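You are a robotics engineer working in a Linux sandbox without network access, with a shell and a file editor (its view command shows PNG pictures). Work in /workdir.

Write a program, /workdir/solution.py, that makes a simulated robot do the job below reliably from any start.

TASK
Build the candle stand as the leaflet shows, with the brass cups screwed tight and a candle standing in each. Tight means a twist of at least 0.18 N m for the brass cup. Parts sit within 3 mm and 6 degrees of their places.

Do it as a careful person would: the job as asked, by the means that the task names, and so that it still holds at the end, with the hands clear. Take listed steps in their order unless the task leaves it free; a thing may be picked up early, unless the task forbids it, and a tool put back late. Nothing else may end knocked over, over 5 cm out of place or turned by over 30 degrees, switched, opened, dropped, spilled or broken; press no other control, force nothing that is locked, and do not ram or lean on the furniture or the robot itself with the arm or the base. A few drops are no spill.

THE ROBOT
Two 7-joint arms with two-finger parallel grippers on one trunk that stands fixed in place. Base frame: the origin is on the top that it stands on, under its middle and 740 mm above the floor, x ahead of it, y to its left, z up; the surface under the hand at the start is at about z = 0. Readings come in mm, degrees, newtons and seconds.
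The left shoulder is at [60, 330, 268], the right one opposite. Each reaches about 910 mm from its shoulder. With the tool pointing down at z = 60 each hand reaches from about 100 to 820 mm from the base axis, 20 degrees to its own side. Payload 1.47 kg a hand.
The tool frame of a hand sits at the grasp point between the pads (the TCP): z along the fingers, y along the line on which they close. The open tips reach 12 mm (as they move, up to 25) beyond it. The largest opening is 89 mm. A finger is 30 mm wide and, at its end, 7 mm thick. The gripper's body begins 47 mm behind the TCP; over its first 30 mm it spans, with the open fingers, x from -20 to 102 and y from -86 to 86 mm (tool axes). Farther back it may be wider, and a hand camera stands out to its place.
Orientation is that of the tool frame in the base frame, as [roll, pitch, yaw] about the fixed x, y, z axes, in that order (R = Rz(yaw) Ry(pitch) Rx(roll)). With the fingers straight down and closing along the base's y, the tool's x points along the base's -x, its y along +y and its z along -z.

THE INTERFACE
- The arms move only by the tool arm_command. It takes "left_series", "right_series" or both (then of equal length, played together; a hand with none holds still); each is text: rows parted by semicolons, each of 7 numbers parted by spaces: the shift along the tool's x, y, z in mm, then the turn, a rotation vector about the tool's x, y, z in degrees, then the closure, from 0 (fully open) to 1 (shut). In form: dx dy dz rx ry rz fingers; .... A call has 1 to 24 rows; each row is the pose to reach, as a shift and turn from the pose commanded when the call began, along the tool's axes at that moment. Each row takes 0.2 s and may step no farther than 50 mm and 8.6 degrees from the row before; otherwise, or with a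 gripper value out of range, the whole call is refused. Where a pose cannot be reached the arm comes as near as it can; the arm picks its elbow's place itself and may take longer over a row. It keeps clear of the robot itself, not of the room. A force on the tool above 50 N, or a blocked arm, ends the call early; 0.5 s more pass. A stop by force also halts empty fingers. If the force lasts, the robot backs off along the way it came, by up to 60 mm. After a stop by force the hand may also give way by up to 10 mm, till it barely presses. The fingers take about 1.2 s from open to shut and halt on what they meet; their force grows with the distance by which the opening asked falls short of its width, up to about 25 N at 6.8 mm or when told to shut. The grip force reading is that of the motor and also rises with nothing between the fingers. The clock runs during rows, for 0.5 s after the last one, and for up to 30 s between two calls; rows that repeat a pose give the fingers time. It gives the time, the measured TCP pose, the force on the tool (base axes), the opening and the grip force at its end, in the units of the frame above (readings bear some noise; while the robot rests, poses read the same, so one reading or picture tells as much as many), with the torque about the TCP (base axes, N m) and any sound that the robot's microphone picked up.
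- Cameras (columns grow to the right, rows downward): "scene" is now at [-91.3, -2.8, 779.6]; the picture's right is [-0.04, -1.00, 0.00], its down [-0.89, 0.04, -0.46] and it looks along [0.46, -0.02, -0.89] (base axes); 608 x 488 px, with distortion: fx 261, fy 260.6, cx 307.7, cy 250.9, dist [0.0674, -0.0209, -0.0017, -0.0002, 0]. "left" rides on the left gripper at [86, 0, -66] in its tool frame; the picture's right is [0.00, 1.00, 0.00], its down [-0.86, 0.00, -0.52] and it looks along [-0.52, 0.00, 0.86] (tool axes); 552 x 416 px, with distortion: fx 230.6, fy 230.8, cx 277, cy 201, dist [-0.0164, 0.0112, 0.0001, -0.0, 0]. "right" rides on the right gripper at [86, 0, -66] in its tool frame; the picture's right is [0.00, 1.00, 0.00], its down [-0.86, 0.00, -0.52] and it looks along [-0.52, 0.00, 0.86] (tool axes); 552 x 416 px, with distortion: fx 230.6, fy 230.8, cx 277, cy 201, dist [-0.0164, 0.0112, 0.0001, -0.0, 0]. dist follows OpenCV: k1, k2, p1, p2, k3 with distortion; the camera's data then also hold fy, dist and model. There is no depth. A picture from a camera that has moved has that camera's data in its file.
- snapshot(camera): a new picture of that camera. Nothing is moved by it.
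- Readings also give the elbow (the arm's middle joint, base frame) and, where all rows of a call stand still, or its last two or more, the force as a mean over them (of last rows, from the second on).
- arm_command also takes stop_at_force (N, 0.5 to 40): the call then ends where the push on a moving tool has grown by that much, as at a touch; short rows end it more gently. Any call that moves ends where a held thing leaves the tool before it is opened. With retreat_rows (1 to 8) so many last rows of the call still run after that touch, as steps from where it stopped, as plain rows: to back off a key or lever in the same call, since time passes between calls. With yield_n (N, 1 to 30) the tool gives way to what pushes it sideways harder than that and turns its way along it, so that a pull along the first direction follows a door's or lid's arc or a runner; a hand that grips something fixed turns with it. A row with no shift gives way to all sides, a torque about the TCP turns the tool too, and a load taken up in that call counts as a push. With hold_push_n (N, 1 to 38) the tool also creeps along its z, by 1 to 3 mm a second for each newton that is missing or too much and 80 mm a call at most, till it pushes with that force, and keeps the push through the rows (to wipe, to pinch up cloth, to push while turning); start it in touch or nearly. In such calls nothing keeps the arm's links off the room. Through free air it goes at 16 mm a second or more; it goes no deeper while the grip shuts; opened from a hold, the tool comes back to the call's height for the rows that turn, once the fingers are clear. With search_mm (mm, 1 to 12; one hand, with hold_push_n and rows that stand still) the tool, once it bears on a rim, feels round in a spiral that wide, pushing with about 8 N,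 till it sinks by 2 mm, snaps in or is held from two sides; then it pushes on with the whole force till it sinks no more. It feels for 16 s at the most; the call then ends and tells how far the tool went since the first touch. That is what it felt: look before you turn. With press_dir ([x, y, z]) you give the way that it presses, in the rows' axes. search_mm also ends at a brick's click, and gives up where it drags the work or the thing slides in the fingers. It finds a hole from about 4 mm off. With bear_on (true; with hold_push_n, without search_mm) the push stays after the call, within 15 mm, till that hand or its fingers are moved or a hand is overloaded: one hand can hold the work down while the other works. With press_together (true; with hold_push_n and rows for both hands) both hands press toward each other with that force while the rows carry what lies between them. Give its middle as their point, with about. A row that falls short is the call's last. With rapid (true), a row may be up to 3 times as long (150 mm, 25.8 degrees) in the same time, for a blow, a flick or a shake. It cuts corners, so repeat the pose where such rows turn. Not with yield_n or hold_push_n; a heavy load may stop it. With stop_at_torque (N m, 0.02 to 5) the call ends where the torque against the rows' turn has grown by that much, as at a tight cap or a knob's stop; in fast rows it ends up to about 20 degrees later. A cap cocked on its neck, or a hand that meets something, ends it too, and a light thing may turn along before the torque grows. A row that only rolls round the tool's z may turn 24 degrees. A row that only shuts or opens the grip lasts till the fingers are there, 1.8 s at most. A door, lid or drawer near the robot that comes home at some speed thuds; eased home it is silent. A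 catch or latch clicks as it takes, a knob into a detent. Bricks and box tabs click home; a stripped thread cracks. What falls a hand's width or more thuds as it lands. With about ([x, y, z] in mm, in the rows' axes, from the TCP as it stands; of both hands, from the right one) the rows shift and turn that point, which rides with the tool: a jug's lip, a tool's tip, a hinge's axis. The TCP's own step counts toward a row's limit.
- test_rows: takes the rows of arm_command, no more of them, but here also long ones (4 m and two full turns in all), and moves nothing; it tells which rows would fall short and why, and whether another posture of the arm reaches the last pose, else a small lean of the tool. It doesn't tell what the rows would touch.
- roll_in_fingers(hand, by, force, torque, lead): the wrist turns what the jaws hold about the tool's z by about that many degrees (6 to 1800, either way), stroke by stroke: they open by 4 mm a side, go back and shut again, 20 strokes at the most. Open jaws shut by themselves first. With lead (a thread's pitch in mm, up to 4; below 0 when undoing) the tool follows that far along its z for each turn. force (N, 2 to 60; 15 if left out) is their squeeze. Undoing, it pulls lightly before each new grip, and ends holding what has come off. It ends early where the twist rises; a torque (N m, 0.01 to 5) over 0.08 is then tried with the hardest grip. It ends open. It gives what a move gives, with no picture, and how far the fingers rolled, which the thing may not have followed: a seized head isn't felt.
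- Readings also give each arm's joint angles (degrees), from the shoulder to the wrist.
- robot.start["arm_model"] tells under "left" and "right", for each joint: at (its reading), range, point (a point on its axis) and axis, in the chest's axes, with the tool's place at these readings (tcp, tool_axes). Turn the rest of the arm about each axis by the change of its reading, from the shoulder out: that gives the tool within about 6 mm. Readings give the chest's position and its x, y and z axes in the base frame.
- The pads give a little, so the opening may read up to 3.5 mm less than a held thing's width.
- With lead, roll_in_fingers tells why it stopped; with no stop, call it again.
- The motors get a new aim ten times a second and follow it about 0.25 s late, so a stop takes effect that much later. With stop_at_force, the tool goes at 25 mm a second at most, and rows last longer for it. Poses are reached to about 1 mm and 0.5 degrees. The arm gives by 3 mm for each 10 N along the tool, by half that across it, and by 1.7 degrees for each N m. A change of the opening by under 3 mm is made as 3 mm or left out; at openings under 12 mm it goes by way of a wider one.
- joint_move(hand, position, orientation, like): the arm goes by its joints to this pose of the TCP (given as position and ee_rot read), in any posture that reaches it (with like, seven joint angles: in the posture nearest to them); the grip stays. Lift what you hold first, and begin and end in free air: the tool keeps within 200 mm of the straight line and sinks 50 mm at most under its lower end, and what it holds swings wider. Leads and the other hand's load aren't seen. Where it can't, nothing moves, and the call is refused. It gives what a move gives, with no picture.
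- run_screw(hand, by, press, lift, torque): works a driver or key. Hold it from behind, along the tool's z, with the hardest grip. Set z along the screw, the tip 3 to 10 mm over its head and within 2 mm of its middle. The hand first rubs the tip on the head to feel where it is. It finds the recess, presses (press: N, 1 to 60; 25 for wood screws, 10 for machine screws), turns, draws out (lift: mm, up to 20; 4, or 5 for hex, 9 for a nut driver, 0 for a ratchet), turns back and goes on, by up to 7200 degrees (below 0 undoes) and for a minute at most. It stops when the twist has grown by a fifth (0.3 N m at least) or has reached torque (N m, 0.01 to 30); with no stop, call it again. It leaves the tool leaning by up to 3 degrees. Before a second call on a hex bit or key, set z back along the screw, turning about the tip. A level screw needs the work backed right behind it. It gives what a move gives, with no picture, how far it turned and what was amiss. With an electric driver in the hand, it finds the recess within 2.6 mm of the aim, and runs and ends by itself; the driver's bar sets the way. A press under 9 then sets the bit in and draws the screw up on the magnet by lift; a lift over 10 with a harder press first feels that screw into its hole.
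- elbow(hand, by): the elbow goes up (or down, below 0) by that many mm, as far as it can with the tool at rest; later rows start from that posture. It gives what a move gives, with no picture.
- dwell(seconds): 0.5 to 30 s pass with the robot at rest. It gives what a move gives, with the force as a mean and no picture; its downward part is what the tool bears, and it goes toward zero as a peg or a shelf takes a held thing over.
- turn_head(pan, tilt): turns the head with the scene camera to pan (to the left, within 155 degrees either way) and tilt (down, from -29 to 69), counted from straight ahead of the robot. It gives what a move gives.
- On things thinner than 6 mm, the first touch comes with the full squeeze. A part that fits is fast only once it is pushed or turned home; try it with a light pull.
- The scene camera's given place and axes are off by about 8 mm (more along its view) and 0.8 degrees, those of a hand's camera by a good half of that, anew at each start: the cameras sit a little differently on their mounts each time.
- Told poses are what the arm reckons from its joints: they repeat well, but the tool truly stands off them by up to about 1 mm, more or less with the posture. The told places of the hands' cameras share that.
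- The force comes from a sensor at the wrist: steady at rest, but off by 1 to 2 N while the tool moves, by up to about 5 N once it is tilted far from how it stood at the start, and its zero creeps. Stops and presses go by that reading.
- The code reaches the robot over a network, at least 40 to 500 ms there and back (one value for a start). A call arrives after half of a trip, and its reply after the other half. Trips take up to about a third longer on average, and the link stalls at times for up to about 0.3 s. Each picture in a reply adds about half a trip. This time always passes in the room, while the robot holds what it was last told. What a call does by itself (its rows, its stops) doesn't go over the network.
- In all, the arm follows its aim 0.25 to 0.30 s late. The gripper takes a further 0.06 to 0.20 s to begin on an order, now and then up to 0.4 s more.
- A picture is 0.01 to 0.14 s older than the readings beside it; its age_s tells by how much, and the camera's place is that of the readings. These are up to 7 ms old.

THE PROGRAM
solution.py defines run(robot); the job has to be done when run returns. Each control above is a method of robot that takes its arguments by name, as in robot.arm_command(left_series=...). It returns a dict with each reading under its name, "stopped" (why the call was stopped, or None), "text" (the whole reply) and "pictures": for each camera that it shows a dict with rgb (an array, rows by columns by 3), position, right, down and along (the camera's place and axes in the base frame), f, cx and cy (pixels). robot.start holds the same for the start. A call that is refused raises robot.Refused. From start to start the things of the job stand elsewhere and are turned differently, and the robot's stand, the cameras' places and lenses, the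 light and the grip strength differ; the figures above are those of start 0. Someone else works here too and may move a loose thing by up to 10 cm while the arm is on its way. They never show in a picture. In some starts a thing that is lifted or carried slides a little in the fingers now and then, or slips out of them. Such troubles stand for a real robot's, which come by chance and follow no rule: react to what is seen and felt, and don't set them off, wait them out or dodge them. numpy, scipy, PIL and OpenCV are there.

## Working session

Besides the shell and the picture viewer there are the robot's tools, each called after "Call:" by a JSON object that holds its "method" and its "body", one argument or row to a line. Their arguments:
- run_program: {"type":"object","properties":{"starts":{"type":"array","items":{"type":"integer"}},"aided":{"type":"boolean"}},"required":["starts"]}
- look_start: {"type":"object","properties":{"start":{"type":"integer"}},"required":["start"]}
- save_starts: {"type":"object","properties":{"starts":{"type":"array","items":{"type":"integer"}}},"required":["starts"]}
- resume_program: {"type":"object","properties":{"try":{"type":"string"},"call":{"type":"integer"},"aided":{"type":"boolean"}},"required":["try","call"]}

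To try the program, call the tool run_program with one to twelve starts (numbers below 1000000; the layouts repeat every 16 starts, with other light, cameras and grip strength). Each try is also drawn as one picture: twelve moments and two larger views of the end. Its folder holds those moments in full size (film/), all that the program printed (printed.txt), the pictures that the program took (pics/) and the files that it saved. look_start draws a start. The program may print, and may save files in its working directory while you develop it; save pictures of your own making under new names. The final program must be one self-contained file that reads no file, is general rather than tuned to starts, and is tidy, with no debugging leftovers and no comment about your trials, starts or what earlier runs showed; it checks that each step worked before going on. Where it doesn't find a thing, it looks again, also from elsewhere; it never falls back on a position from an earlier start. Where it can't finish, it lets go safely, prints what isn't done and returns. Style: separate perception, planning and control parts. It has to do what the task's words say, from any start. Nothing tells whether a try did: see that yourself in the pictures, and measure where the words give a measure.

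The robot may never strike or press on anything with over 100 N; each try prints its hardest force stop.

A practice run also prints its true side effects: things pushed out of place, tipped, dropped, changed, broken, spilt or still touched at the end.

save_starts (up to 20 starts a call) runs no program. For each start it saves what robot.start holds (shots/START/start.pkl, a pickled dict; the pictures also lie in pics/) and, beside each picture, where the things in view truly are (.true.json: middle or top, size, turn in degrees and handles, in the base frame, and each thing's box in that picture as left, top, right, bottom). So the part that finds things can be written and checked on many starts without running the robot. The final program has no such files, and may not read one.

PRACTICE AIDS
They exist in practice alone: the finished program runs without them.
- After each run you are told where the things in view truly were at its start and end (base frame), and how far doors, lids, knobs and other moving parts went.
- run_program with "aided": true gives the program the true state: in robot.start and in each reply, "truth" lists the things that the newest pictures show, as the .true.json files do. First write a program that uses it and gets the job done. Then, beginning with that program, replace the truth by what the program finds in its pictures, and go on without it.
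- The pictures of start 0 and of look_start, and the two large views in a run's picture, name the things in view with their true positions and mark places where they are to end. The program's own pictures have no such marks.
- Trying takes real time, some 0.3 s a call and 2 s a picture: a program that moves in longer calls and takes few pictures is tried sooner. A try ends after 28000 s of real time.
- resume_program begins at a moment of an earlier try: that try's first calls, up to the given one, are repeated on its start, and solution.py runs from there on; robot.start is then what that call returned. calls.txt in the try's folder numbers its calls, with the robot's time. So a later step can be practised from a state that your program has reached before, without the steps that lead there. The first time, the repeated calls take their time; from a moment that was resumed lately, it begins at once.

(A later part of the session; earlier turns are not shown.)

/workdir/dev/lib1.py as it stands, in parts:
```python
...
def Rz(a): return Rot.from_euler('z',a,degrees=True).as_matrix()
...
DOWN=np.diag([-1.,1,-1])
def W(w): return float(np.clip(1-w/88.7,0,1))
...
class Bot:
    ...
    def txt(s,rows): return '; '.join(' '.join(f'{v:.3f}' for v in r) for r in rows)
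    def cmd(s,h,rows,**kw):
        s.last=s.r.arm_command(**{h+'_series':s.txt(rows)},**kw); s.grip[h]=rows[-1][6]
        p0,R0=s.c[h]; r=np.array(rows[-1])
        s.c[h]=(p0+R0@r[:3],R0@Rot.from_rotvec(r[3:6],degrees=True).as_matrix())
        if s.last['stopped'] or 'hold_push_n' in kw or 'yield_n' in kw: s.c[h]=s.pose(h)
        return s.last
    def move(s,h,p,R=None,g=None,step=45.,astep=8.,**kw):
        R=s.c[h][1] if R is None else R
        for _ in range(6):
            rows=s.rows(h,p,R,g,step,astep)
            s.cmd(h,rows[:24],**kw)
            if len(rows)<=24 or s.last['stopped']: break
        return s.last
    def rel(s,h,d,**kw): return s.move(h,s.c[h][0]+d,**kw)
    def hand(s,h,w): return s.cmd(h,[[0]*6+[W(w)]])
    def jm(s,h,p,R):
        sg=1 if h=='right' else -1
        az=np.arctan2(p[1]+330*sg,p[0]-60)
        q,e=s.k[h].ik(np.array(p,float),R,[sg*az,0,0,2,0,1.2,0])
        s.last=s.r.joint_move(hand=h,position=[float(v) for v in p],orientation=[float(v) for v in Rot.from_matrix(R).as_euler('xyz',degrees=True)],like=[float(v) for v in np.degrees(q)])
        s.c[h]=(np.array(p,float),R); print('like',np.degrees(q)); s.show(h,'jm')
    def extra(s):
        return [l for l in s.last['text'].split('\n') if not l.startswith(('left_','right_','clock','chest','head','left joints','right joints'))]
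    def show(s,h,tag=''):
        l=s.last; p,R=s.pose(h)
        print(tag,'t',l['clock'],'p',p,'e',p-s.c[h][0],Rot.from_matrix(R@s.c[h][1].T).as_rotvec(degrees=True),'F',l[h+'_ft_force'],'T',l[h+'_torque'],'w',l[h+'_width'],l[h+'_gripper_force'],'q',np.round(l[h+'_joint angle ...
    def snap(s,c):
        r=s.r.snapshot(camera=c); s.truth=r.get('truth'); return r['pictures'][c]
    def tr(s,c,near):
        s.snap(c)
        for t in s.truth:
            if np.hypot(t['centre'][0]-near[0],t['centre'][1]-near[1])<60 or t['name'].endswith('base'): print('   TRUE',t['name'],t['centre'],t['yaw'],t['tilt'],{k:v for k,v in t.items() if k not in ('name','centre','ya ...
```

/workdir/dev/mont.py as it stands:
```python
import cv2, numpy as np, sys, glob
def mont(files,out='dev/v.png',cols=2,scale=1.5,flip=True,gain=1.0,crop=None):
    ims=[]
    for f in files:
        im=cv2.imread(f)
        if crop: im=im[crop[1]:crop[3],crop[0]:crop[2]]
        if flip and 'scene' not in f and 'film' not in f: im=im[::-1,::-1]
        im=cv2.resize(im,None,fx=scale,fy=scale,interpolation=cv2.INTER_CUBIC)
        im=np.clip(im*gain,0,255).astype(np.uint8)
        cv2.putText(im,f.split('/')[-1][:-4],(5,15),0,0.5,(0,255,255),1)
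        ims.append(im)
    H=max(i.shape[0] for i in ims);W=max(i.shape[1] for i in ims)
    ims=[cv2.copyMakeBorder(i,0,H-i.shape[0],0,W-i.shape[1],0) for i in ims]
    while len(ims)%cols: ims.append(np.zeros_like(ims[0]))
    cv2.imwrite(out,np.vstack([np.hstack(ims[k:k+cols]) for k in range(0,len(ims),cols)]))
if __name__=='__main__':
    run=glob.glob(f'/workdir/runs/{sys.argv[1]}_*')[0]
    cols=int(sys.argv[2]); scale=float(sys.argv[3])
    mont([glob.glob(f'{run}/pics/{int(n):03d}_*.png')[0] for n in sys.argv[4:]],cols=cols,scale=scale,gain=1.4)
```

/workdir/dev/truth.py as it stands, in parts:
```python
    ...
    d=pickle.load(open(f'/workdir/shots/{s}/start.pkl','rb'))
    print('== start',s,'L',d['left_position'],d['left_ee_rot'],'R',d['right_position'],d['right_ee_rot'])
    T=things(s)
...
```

```bash
cd /workdir; cut -c1-420 runs/004_start0/printed.txt
```

```text
like [ 14.5 -39.9  -0.  142.6   0.   77.3  74.5]
jm t 5.1 p [ 330.3 -259.9  280. ] e [0.3 0.1 0. ] [ 0.  -0.2  0.1] F [0.1, 0.0, 0.3] T [0.01, 0.02, 0.01] w 88.7 0.0 q [ 13 -40   1 143   1  77  74]
like [ 18.  -13.   -0.  130.4   0.   62.7 108. ]
jm t 8.2 p [440.9 205.9 229.8] e [-0.1 -0.1 -0.2] [-0.   0.   0.1] F [0.3, -0.1, 0.3] T [0.02, 0.05, 0.0] w 88.7 0.1 q [ 17 -13   1 130   0  63 108]
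pre t 9.7 p [441.2 205.8 100.8] e [ 0.2 -0.2 -0.2] [-0.   0.1  0.2] F [-0.1, -0.3, 0.0] T [0.05, -0.02, 0.0] w 60.0 0.0 q [ 16  -1   2 141   0  40 108]
down t 11.2 p [440.2 205.9  36. ] e [-0.8 -0.1  0. ] [-0.   0.1  0.2] F [0.2, -0.1, 0.1] T [0.02, 0.04, 0.0] w 60.0 0.0 q [ 16   9   2 144   0  28 109]
grip t 12.9 p [440.5 206.   36.1] e [-0.5  0.   0.1] [-0.   0.   0.2] F [0.1, -0.3, 0.3] T [0.04, 0.02, 0.0] w 34.8 24.5 q [ 16   9   2 144   0  28 108]
up t 14.8 p [441.1 206.  230.3] e [0.1 0.  0.3] [-0.1 -0.   0.2] F [0.1, -0.2, 0.1] T [0.02, 0.0, 0.0] w 34.8 24.5 q [ 16 -13   2 130   1  63 108]
like [ 38.5 -30.5  -0.  144.8   0.   65.7 128.5]
jm t 16.5 p [307.  132.4 229.7] e [-0.7 -0.6 -0.3] [-0.   0.   0.1] F [0.0, 0.0, 0.0] T [0.01, 0.0, 0.0] w 34.8 25.2 q [ 36 -30   2 145   1  66 128]
above (5, 0) t 17.8 p [312.2 133.4 148.7] e [-0.5  0.4 -0.3] [-0.   0.   0.2] F [0.0, 0.0, -0.1] T [0.01, 0.0, 0.0] w 34.8 24.3 q [ 35 -23   3 154   2  50 127]
  try t 19.3 p [313.  133.3 143.2] e [0. 0. 0.] [0. 0. 0.] F [0.0, -0.4, 0.5] T [0.03, 0.0, 0.0] w 34.8 25.4 q [ 34 -22   3 154   2  48 127] stopped in row 4 (left hand): the force on the tool changed by as much as was asked; the commanded pose now lies on the row's line, as far along as the tool got
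above (4, 0) t 21.1 p [311.6 132.4 149. ] e [-0.1 -0.6  0. ] [-0.  -0.  -0.4] F [0.0, 0.0, 0.1] T [0.0, 0.0, 0.0] w 34.8 24.5 q [ 35 -23   4 154   2  50 126]
  try t 22.6 p [311.8 132.4 142.8] e [0. 0. 0.] [0. 0. 0.] F [-0.3, -0.1, 0.6] T [0.03, -0.01, 0.0] w 34.8 25.0 q [ 34 -23   4 154   2  48 126] stopped in row 4 (left hand): the force on the tool changed by as much as was asked; the commanded pose now lies on the row's line, as far along as the tool got
above (3, 0) t 24.4 p [310.1 134.  149.2] e [-0.6  1.   0.2] [-0.   0.   0.2] F [0.0, -0.1, -0.2] T [0.02, 0.0, 0.0] w 34.8 25.1 q [ 34 -24   4 154   2  50 127]
  try t 25.9 p [310.5 133.1 143. ] e [0. 0. 0.] [0. 0. 0.] F [0.2, -0.1, 0.2] T [0.01, 0.02, 0.0] w 34.8 25.2 q [ 34 -23   4 154   2  48 127] stopped in row 4 (left hand): the force on the tool changed by as much as was asked; the commanded pose now lies on the row's line, as far along as the tool got
above (2, 0) t 27.8 p [309.3 133.2 149.2] e [-0.4  0.2  0.2] [-0.   0.   0.2] F [0.0, -0.1, -0.2] T [0.02, 0.0, 0.01] w 34.8 25.2 q [ 34 -24   4 154   2  50 127]
  try t 29.3 p [309.4 133.2 143.2] e [0. 0. 0.] [0. 0. 0.] F [0.0, -0.3, 0.6] T [0.03, 0.01, 0.0] w 34.8 24.8 q [ 34 -23   4 154   2  49 127] stopped in row 5 (left hand): the force on the tool changed by as much as was asked; the commanded pose now lies on the row's line, as far along as the tool got
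above (1, 0) t 31.1 p [308.4 133.2 148.9] e [-0.3  0.2 -0.1] [-0.  -0.  -0.3] F [0.0, -0.3, -0.3] T [0.04, -0.01, 0.0] w 34.8 24.9 q [ 34 -24   4 154   2  50 126]
  try t 32.6 p [308.7 133.1 143. ] e [0. 0. 0.] [0. 0. 0.] F [0.0, -0.3, 0.4] T [0.04, 0.0, 0.0] w 34.8 25.0 q [ 34 -23   5 155   2  49 126] stopped in row 4 (left hand): the force on the tool changed by as much as was asked; the commanded pose now lies on the row's line, as far along as the tool got
above (0, 0) t 34.5 p [307.6 133.  148.5] e [-0.1  0.  -0.5] [-0.  -0.  -0.3] F [0.1, 0.0, -0.3] T [-0.01, 0.01, 0.0] w 34.8 24.7 q [ 34 -24   5 154   2  50 126]
  try t 36.0 p [307.5 133.2 142.2] e [0. 0. 0.] [0. 0. 0.] F [-0.6, 0.2, 0.3] T [0.01, -0.03, 0.0] w 34.8 24.6 q [ 34 -23   5 155   3  48 126] stopped in row 4 (left hand): the force on the tool changed by as much as was asked; the commanded pose now lies on the row's line, as far along as the tool got
in t 38.4 p [307.6 133.  141.7] e [0. 0. 0.] [0. 0. 0.] F [0.1, -0.1, -0.2] T [0.01, 0.01, 0.01] w 34.8 24.9 q [ 34 -23   5 155   3  48 126] stopped in row 3 (left hand): the force on the tool changed by as much as was asked; the commanded pose now lies on the row's line, as far along as the tool got
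open t 40.1 p [307.6 133.1 141.8] e [0.  0.1 0.1] [0. 0. 0.] F [0.0, -0.2, -0.1] T [0.03, 0.01, 0.01] w 59.7 0.0 q [ 34 -23   5 155   3  48 126]
   TRUE candle stand base [306.0, 33.0, 83.0] -91.0 0 {}
   TRUE pine knob [307.0, 134.0, 54.0] 95.0 0 {}
like [  0.  -41.9  -0.  143.7   0.   78.2  60. ]
jm t 43.7 p [329.9 330.2 280.4] e [-0.1  0.2  0.4] [-0.1 -0.2  0.3] F [0.2, -0.2, 0.0] T [0.04, 0.02, 0.0] w 59.7 0.1 q [ -1 -42   0 144   0  78  60]
like [ 28.2  -6.   -0.  123.3   0.   62.7 118.2]
jm t 45.5 p [ 445.5 -122.8  229.6] e [ 0.5  0.2 -0.4] [ 0.   0.2 -0.1] F [-0.7, 0.0, 0.5] T [0.01, -0.1, -0.01] w 88.7 0.0 q [ 26  -6   2 123   0  63 118]
pre t 47.1 p [ 444.8 -122.9  103.9] e [-0.2  0.1 -0.1] [0.1 0.1 0. ] F [0.0, 0.0, 0.8] T [-0.02, -0.01, 0.0] w 60.0 0.1 q [ 26   5   3 134   0  42 118]
down t 48.6 p [ 445.1 -123.    38.9] e [ 0.1  0.  -0.1] [0.1 0.1 0. ] F [-0.2, -0.1, 0.4] T [-0.01, -0.03, -0.01] w 60.0 0.0 q [ 26  14   2 136  -1  31 119]
grip t 50.3 p [ 444.9 -123.    38.7] e [-0.1  0.  -0.3] [0.1 0.1 0. ] F [-0.5, 0.0, 0.6] T [-0.02, -0.06, 0.0] w 39.1 25.2 q [ 26  14   2 136  -1  31 119]
up t 52.2 p [ 444.7 -123.5  229. ] e [-0.3 -0.5 -1. ] [0.1 0.1 0. ] F [0.2, -0.1, -0.5] T [0.0, 0.04, -0.01] w 39.1 25.1 q [ 25  -6   3 124   0  63 118]
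like [ 61.8  10.5  -0.  103.7   0.   65.8 151.8]
jm t 54.1 p [307.2 133.3 229.4] e [-0.5  0.3 -0.6] [0.1 0.1 0. ] F [0.0, -0.1, 0.5] T [0.0, 0.0, -0.01] w 39.1 24.3 q [ 60  10   2 104   0  66 152]
above (0, 5) t 55.7 p [307.4 138.1 151.6] e [-0.3  0.1 -0.4] [0.1 0.1 0. ] F [-0.2, -0.2, 0.3] T [0.02, -0.03, -0.01] w 39.1 24.9 q [ 60  16   2 110   0  54 152]
  try t 57.2 p [308.  138.3 145.9] e [0. 0. 0.] [0. 0. 0.] F [-0.3, -0.4, 1.2] T [-0.01, -0.02, -0.01] w 39.1 25.3 q [ 60  16   2 110  -1  53 152] stopped in row 5 (right hand): the force on the tool changed by as much as was asked; the commanded pose now lies on the row's line, as far along as the tool got
above (0, 4) t 59.1 p [307.8 137.  152.2] e [0.1 0.  0.2] [0.1 0.1 0. ] F [0.0, 0.3, 0.2] T [-0.06, 0.0, -0.01] w 39.1 24.9 q [ 60  16   2 110  -1  54 152]
  try t 60.6 p [307.4 136.8 145.9] e [0. 0. 0.] [0. 0. 0.] F [-0.1, 0.4, 0.9] T [-0.02, 0.0, 0.0] w 39.1 25.5 q [ 60  16   2 111  -1  53 152] stopped in row 5 (right hand): the force on the tool changed by as much as was asked; the commanded pose now lies on the row's line, as far along as the tool got
above (0, 3) t 62.4 p [307.7 135.6 152.2] e [ 0.  -0.4  0.2] [-0.2 -0.   0. ] F [0.0, 0.1, 0.5] T [-0.02, 0.01, 0.0] w 39.1 25.0 q [ 60  16   2 110  -1  54 153]
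  try t 63.9 p [307.8 136.  145.8] e [0. 0. 0.] [0. 0. 0.] F [0.0, 0.2, 1.3] T [0.02, -0.01, 0.0] w 39.1 24.6 q [ 60  16   2 111  -1  54 153] stopped in row 4 (right hand): the force on the tool changed by as much as was asked; the commanded pose now lies on the row's line, as far along as the tool got
above (0, 2) t 65.7 p [307.2 135.2 151.9] e [-0.5  0.2 -0.1] [-0.2 -0.   0. ] F [0.0, 0.0, 0.4] T [0.0, 0.0, -0.01] w 39.1 24.6 q [ 60  15   2 110  -1  54 153]
  try t 67.3 p [307.5 134.8 144.7] e [0. 0. 0.] [0. 0. 0.] F [0.1, 0.0, 0.5] T [-0.01, 0.01, -0.01] w 39.1 24.7 q [ 60  16   2 111  -1  53 153] stopped in row 5 (right hand): the force on the tool changed by as much as was asked; the commanded pose now lies on the row's line, as far along as the tool got
above (0, 1) t 69.1 p [307.6 134.2 152. ] e [-0.1  0.2  0. ] [-0.1 -0.1  0. ] F [0.0, 0.2, 0.3] T [-0.04, 0.01, -0.01] w 39.1 24.9 q [ 60  15   2 111  -1  54 153]
  try t 71.0 p [307.5 134.2 135.8] e [-0.2  0.2 -0.2] [-0.1 -0.1  0. ] F [-0.1, 0.1, 0.3] T [-0.02, -0.02, 0.0] w 39.1 24.8 q [ 60  16   2 112  -1  52 153]
in t 73.0 p [307.4 133.3 118.3] e [0. 0. 0.] [0. 0. 0.] F [0.0, -0.2, 0.5] T [0.03, 0.0, 0.0] w 39.1 25.0 q [ 60  18   2 113  -1  49 153] stopped in row 5 (right hand): the force on the tool changed by as much as was asked; the commanded pose now lies on the row's line, as far along as the tool got
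open t 74.7 p [307.6 134.5 118.3] e [0.2 1.2 0. ] [0. 0. 0.] F [-0.1, 0.0, 0.5] T [-0.01, -0.02, 0.0] w 60.0 0.0 q [ 60  18   2 113  -1  49 153]
   TRUE candle stand base [306.0, 33.0, 83.0] -91.0 0 {}
   TRUE pine knob [307.0, 134.0, 54.0] 95.0 0 {}
   TRUE white ball [307.0, 134.0, 89.0] -49.0 0 {}
like [ 14.5 -39.9  -0.  142.6   0.   77.3  74.5]
jm t 78.7 p [ 330.3 -260.2  279.9] e [ 0.3 -0.2 -0.1] [ 0.3 -0.2 -0. ] F [0.6, 0.1, 0.7] T [-0.02, 0.09, -0.01] w 60.0 0.1 q [ 13 -40   1 143   1  77  74]
like [ 28.  -11.   -0.  128.4   0.   62.6 118. ]
jm t 80.7 p [423.1 136.3 230.7] e [ 0.1 -0.7  0.7] [-0.1 -0.1 -0.2] F [0.3, -0.5, -0.1] T [0.08, 0.04, 0.01] w 59.7 0.1 q [ 26 -11   2 128   0  62 118]
pre t 82.3 p [422.5 137.2 115.9] e [-0.5  0.2 -0.1] [ 0.1  0.1 -0.1] F [0.7, -0.4, 0.0] T [0.05, 0.11, 0.01] w 49.6 0.0 q [ 25  -1   3 139   0  43 118]
down t 83.7 p [422.9 137.1  51.2] e [-0.1  0.1  0.2] [ 0.   0.1 -0.1] F [0.4, -0.4, 0.1] T [0.06, 0.05, 0.0] w 49.6 0.1 q [ 25   8   3 141  -1  31 119]
grip t 85.4 p [422.8 137.1  50.8] e [-0.2  0.1 -0.2] [ 0.   0.  -0.1] F [0.2, -0.4, 0.3] T [0.07, 0.04, 0.01] w 28.1 24.9 q [ 25   8   3 141  -1  31 119]
up t 87.2 p [422.6 137.4 229.5] e [-0.4  0.4 -0.5] [ 0.   0.  -0.1] F [0.3, -0.6, -0.7] T [0.1, 0.02, 0.01] w 28.1 25.1 q [ 24 -11   4 129   1  62 117]
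like [ 38.5 -30.5  -0.  144.8   0.   65.7 128.5]
jm t 88.8 p [307.3 133.  230.2] e [-0.4  0.   0.2] [ 0.   0.  -0.1] F [0.6, -0.4, -1.1] T [0.06, 0.07, 0.0] w 28.1 25.2 q [ 36 -31   2 145   1  66 127]
above t 89.8 p [307.7 133.3 163.7] e [ 0.   0.3 -0.3] [ 0.1 -0.  -0.1] F [0.6, -0.4, -1.0] T [0.06, 0.08, 0.01] w 28.1 25.0 q [ 35 -26   3 153   2  53 127]
touch t 91.5 p [308.  132.7 157.9] e [0. 0. 0.] [0. 0. 0.] F [0.2, -0.2, 0.2] T [-0.04, 0.06, 0.01] w 28.1 24.7 q [ 35 -25   3 153   2  52 127] stopped in row 4 (left hand): the force on the tool changed by as much as was asked; the commanded pose now lies on the row's line, as far along as the tool got
   TRUE candle stand base [306.0, 33.0, 83.0] -91.0 0 {}
   TRUE pine knob [307.0, 134.0, 54.0] 95.0 0 {}
   TRUE white ball [307.0, 134.0, 89.0] -49.0 0 {}
   TRUE brass cup [308.0, 133.0, 134.0] 107.0 1 {}
roll t 158.3 p [306.2 133.7 155.9] e [-1.8  1.  -2. ] [ 0.1 -0.2 49.5] F [0.5, -0.5, 0.2] T [0.07, 0.07, 0.01] w 42.9 0.1 q [  60  -27  -22  154  -12   52 -172] fingers rolled: 1210.0 strokes: 7
   TRUE candle stand base [306.0, 33.0, 83.0] -91.0 0 {}
   TRUE pine knob [307.0, 134.0, 54.0] 95.0 0 {}
   TRUE white ball [307.0, 134.0, 89.0] -49.0 0 {}
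   TRUE brass cup [307.0, 133.0, 126.0] -19.0 0 {}
roll t 194.9 p [305.9 133.3 154.5] e [-2.1  0.6 -3.4] [  0.1  -0.3 128.3] F [0.5, -0.9, -0.2] T [0.12, 0.06, 0.01] w 43.2 0.1 q [ 65 -28 -26 153 -15  53 -91] fingers rolled: 170.0 strokes: 4 stopped: the twist at the wrist rose to the torque asked for
   TRUE candle stand base [306.0, 34.0, 83.0] -91.0 0 {}
   TRUE pine knob [308.0, 134.0, 54.0] 95.0 0 {}
   TRUE white ball [308.0, 134.0, 89.0] -49.0 0 {}
   TRUE brass cup [307.0, 134.0, 125.0] 143.0 0 {}
```

```bash
cd /workdir; ls runs/004_start0/pics | grep png | tr '\n' ' '; awk '{print}' runs/004_start0/calls.txt | grep snap | tr '\n' ';'; ls -la --time-style=full-iso runs/*/printed.txt runs/*/solution.py
```

```text
000_left.png 000_right.png 000_scene.png 004_left.png 006_left.png 009_left.png 011_left.png 013_left.png 016_left.png 038_left.png 040_left.png 044_left.png 048_right.png 050_right.png 052_right.png 055_right.png 057_right.png 060_right.png 078_right.png 080_right.png 084_right.png 087_left.png 090_left.png 092_left.png 094_left.png 096_left.png 100_left.png 102_left.png 105_left.png 108_left.png 3 8.3 s snapshot;5 9.8 s snapshot;7 11.3 s snapshot;9 13.0 s snapshot;11 15.0 s snapshot;13 16.6 s snapshot;32 37.0 s snapshot;34 38.6 s snapshot;37 41.4 s snapshot;40 45.6 s snapshot;42 47.2 s snapshot;44 48.7 s snapshot;46 50.4 s snapshot;48 52.4 s snapshot;50 54.4 s snapshot;65 71.1 s snapshot;67 73.1 s snapshot;70 76.2 s snapshot;73 80.8 s snapshot;75 82.4 s snapshot;77 83.9 s snapshot;79 85.6 s snapshot;81 87.3 s snapshot;84 90.0 s snapshot;86 91.7 s snapshot;88 158.4 s snapshot;90 195.0 s snapshot;-rw-r--r-- 1 agent agent  4376 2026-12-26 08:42:21.298992894 +0000 runs/002_start0/printed.txt
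-rw-r--r-- 1 agent agent  2285 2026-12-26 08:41:59.387700440 +0000 runs/002_start0/solution.py
-rw-r--r-- 1 agent agent  4054 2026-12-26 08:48:51.111962269 +0000 runs/003_start0/printed.txt
-rw-r--r-- 1 agent agent  3069 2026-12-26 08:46:07.968133754 +0000 runs/003_start0/solution.py
-rw-r--r-- 1 agent agent 11284 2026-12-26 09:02:59.771137667 +0000 runs/004_start0/printed.txt
-rw-r--r-- 1 agent agent  6253 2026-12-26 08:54:35.887113779 +0000 runs/004_start0/solution.py
```

```bash
cd /workdir; python3 dev/mont.py 004 4 0.95 6 9 13 16 38 40 50 57 60 78 90 96 100 102 105 108
```

```text
(no output)
```

View /workdir/dev/v.png

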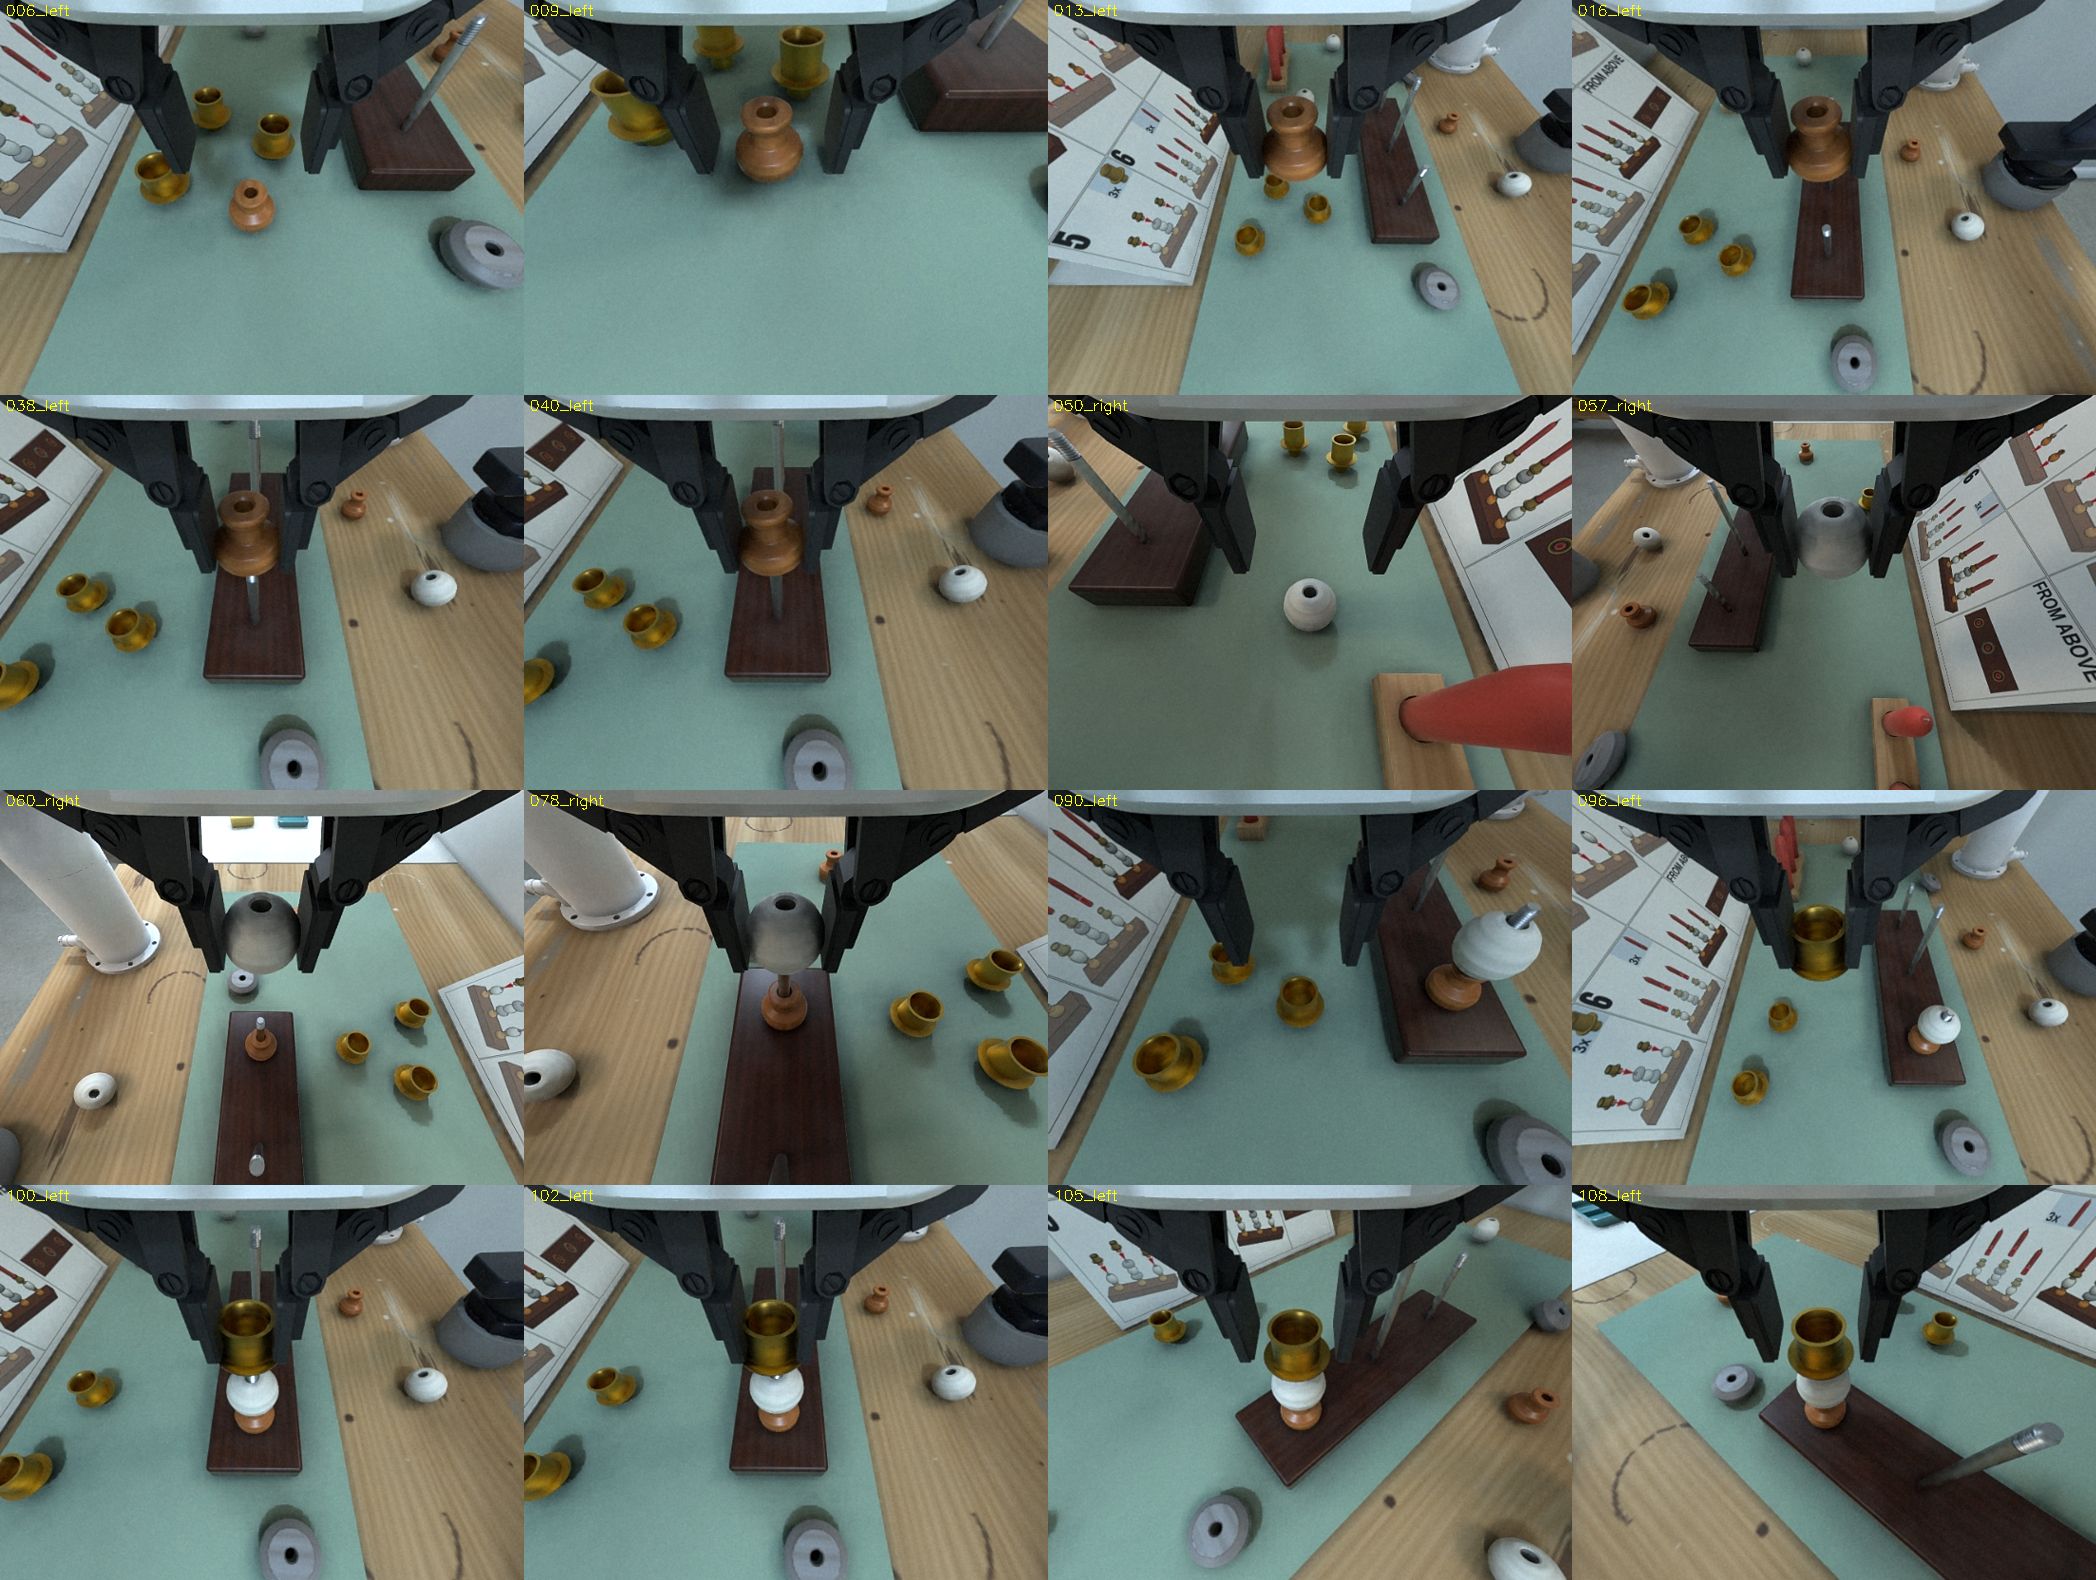

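```bash
cd /workdir; sed -i "s/print(tag,'t',l\['clock'\]/print(tag,'W%.0f'%(time.time()-T0),'t',l['clock']/; s/^DOWN=/T0=time.time(); print('begin',time.strftime('%T'))\nDOWN=/; s/ print('like',np.degrees(q));//" dev/lib1.py
python3 - <<'E'
s=open('/workdir/dev/lib1.py').read()
s=s.replace("return [l for l in s.last['text']","return [l.replace('the force on the tool changed by as much as was asked; the commanded pose now lies on the row\\'s line, as far along as the tool got','FORCE') for l in s.last['text']")
open('/workdir/dev/lib1.py','w').write(s)
E
cat > dev/t4.py <<'E'
def pick(b,h,xy,z,yaw,w,up=230):
    b.jm(h,[*xy,230],Rz(yaw)@DOWN)
    b.move(h,[*xy,z],step=35,g=W(w))
    b.hand(h,0); b.show(h,'grip')
    b.move(h,[*xy,up])
def expA(b):
    robot=b.r; rod=np.array([307.3,133.8,116]); h='left'
    b.jm('right',[330,-260,280],Rz(120)@DOWN)
    pick(b,h,(441,206),36,-90,60)
    b.jm(h,[rod[0],rod[1],230],Rz(-90)@DOWN)
    g=b.grip[h]
    for name,o in (('plain',(1.5,0)),('yield',(1.5,0)),('yield',(0,2.2)),('hold',(-2,0)),('search',(1.5,0)),('search',(0,-3))):
        b.move(h,rod+[o[0],o[1],27+2]); b.show(h,f'above {name} {o}')
        if name=='plain': b.rel(h,[0,0,-12],stop_at_force=12,step=2)
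        if name=='yield': b.rel(h,[0,0,-12],stop_at_force=12,step=2,yield_n=1)
        if name=='hold': b.cmd(h,[[0]*6+[g]]*8,hold_push_n=8,yield_n=1)
        if name=='search': b.cmd(h,[[0]*6+[g]]*2,hold_push_n=5,search_mm=4)
        b.show(h,'  res')
        if o!=(0,-3): b.move(h,[*b.c[h][0][:2],152]); b.tr(h,rod)
    b.hand(h,60); b.move(h,[rod[0],rod[1],230]); b.tr(h,rod)
    base=[t for t in b.truth if t['name']=='pine knob' and t['centre'][2]>45]
    if base: rod[:2]=base[0]['centre'][:2]
    b.jm('left',[330,330,280],Rz(-120)@DOWN)
    h='right'; pick(b,h,(445,-123),39,90,60)
    b.jm(h,[rod[0],rod[1],230],Rz(60)@DOWN); b.move(h,rod+[0,0,32]); b.cmd(h,[[0]*6+[1]]*2,hold_push_n=5,search_mm=4); b.show(h,'ball')
    rod[:2]=b.c[h][0][:2]
    b.hand(h,60); b.move(h,[rod[0],rod[1],230])
    b.jm('right',[330,-260,280],Rz(120)@DOWN)
    h='left'; pick(b,h,(423,137),51,-90,50)
    b.jm(h,[rod[0],rod[1],230],Rz(-80)@DOWN)
    b.move(h,rod+[2,0,42+2]); b.cmd(h,[[0]*6+[1]]*2,hold_push_n=5,search_mm=4); b.show(h,'cup'); b.tr(h,rod)
    for k in range(7):
        b.cmd(h,[[0,0,0,0,0,0,1]]+[[0,0,1.25*a/360,0,0,a,1] for a in np.arange(1,13)*23.],stop_at_torque=0.1); b.show(h,'turn')
        if b.last['stopped']: break
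        b.cmd(h,[[0,0,0,0,0,0,W(37)]]+[[0,0,0,0,0,-a,W(37)] for a in np.arange(1,13)*23.]); b.show(h,'back'); b.tr(h,rod)
    for k in range(3):
        b.cmd(h,[[0,0,0,0,0,a,1] for a in np.arange(1,13)*2.],stop_at_torque=0.1); b.show(h,'tight'); b.tr(h,rod)
    b.hand(h,50); b.move(h,[rod[0],rod[1],230]); b.tr(h,rod)
    rod[:2]=[t for t in b.truth if t['name']=='brass cup' and t['centre'][2]>80][0]['centre'][:2]
    b.jm('left',[330,330,280],Rz(-120)@DOWN)
    h='right'; pick(b,h,(509,-199),100,90,45,up=260); b.snap(h)
    b.jm(h,[rod[0],rod[1],260],Rz(60)@DOWN); b.snap(h)
    for o in ((3,0),(2,0),(1,0),(0,0)):
        b.move(h,[rod[0]+o[0],rod[1]+o[1],143+87+3]); b.rel(h,[0,0,-30],stop_at_force=5,step=5); b.show(h,f'candle {o}')
    b.hand(h,45); b.rel(h,[0,0,70]); b.tr(h,rod)
def expB(b):
    h='right'
    b.jm('left',[330,400,280],Rz(-120)@DOWN)
    b.jm(h,[168,-32,230],Rz(0)@DOWN); b.tr(h,(0,0))
    b.move(h,[169,-32,132],g=W(50)); b.snap(h); b.hand(h,0); b.show(h,'grip'); b.snap(h)
    b.rel(h,[0,0,60],step=15); b.last=b.r.dwell(seconds=0.5); b.show(h,'lift'); b.tr(h,(0,0))
    b.move(h,[300,-330,192],Rz(45)@DOWN); b.show(h,'moved'); b.tr(h,(0,0))
    b.rel(h,[0,0,-35]); b.rel(h,[0,0,-30],stop_at_force=8,step=4); b.show(h,'down'); b.hand(h,50); b.rel(h,[0,0,100]); b.tr(h,(0,0))
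def expC(b):
    h='left'
    b.jm('right',[330,-260,280],Rz(120)@DOWN)
    for p,yaw in (([170,120,200],-150),([130,190,170],-100),([200,0,200],180-30)):
        b.jm(h,p,Rz(yaw+(180 if yaw==150 else 0) if False else {-150:-0,-100:-90,150:-20}[yaw])@DOWN); b.snap(h)
    b.jm(h,[200,130,230],Rz(-180+180)@DOWN) 
    for xy,z in (((103,22),26),((55,85),26),((-22,102),27),((88,51),30),((43,233),27),((82,119),27)):
        for yaw in (-180,-135,-90,-45,0,45,90,135):
            R=Rz(yaw)@DOWN
            p0,R0=b.c[h]; rows=[list(R0.T@(np.array([*xy,zz])-p0))+list(Rot.from_matrix(R0.T@R).as_rotvec(degrees=True))+[W(65)] for zz in (230,z)]
            print(xy,yaw,b.r.test_rows(left_series=b.txt(rows))['text'].replace('left hand would fall short:',''))
def run(robot):
    b=Bot(robot); y=robot.start['left_position'][1]
    if abs(y-672.5)<3: expA(b)
    elif abs(y-236.3)<3: expB(b)
    else: expC(b)
    print('end',time.strftime('%T'))
E
cat dev/lib1.py dev/t4.py > solution.py
```

```text
(no output)
```

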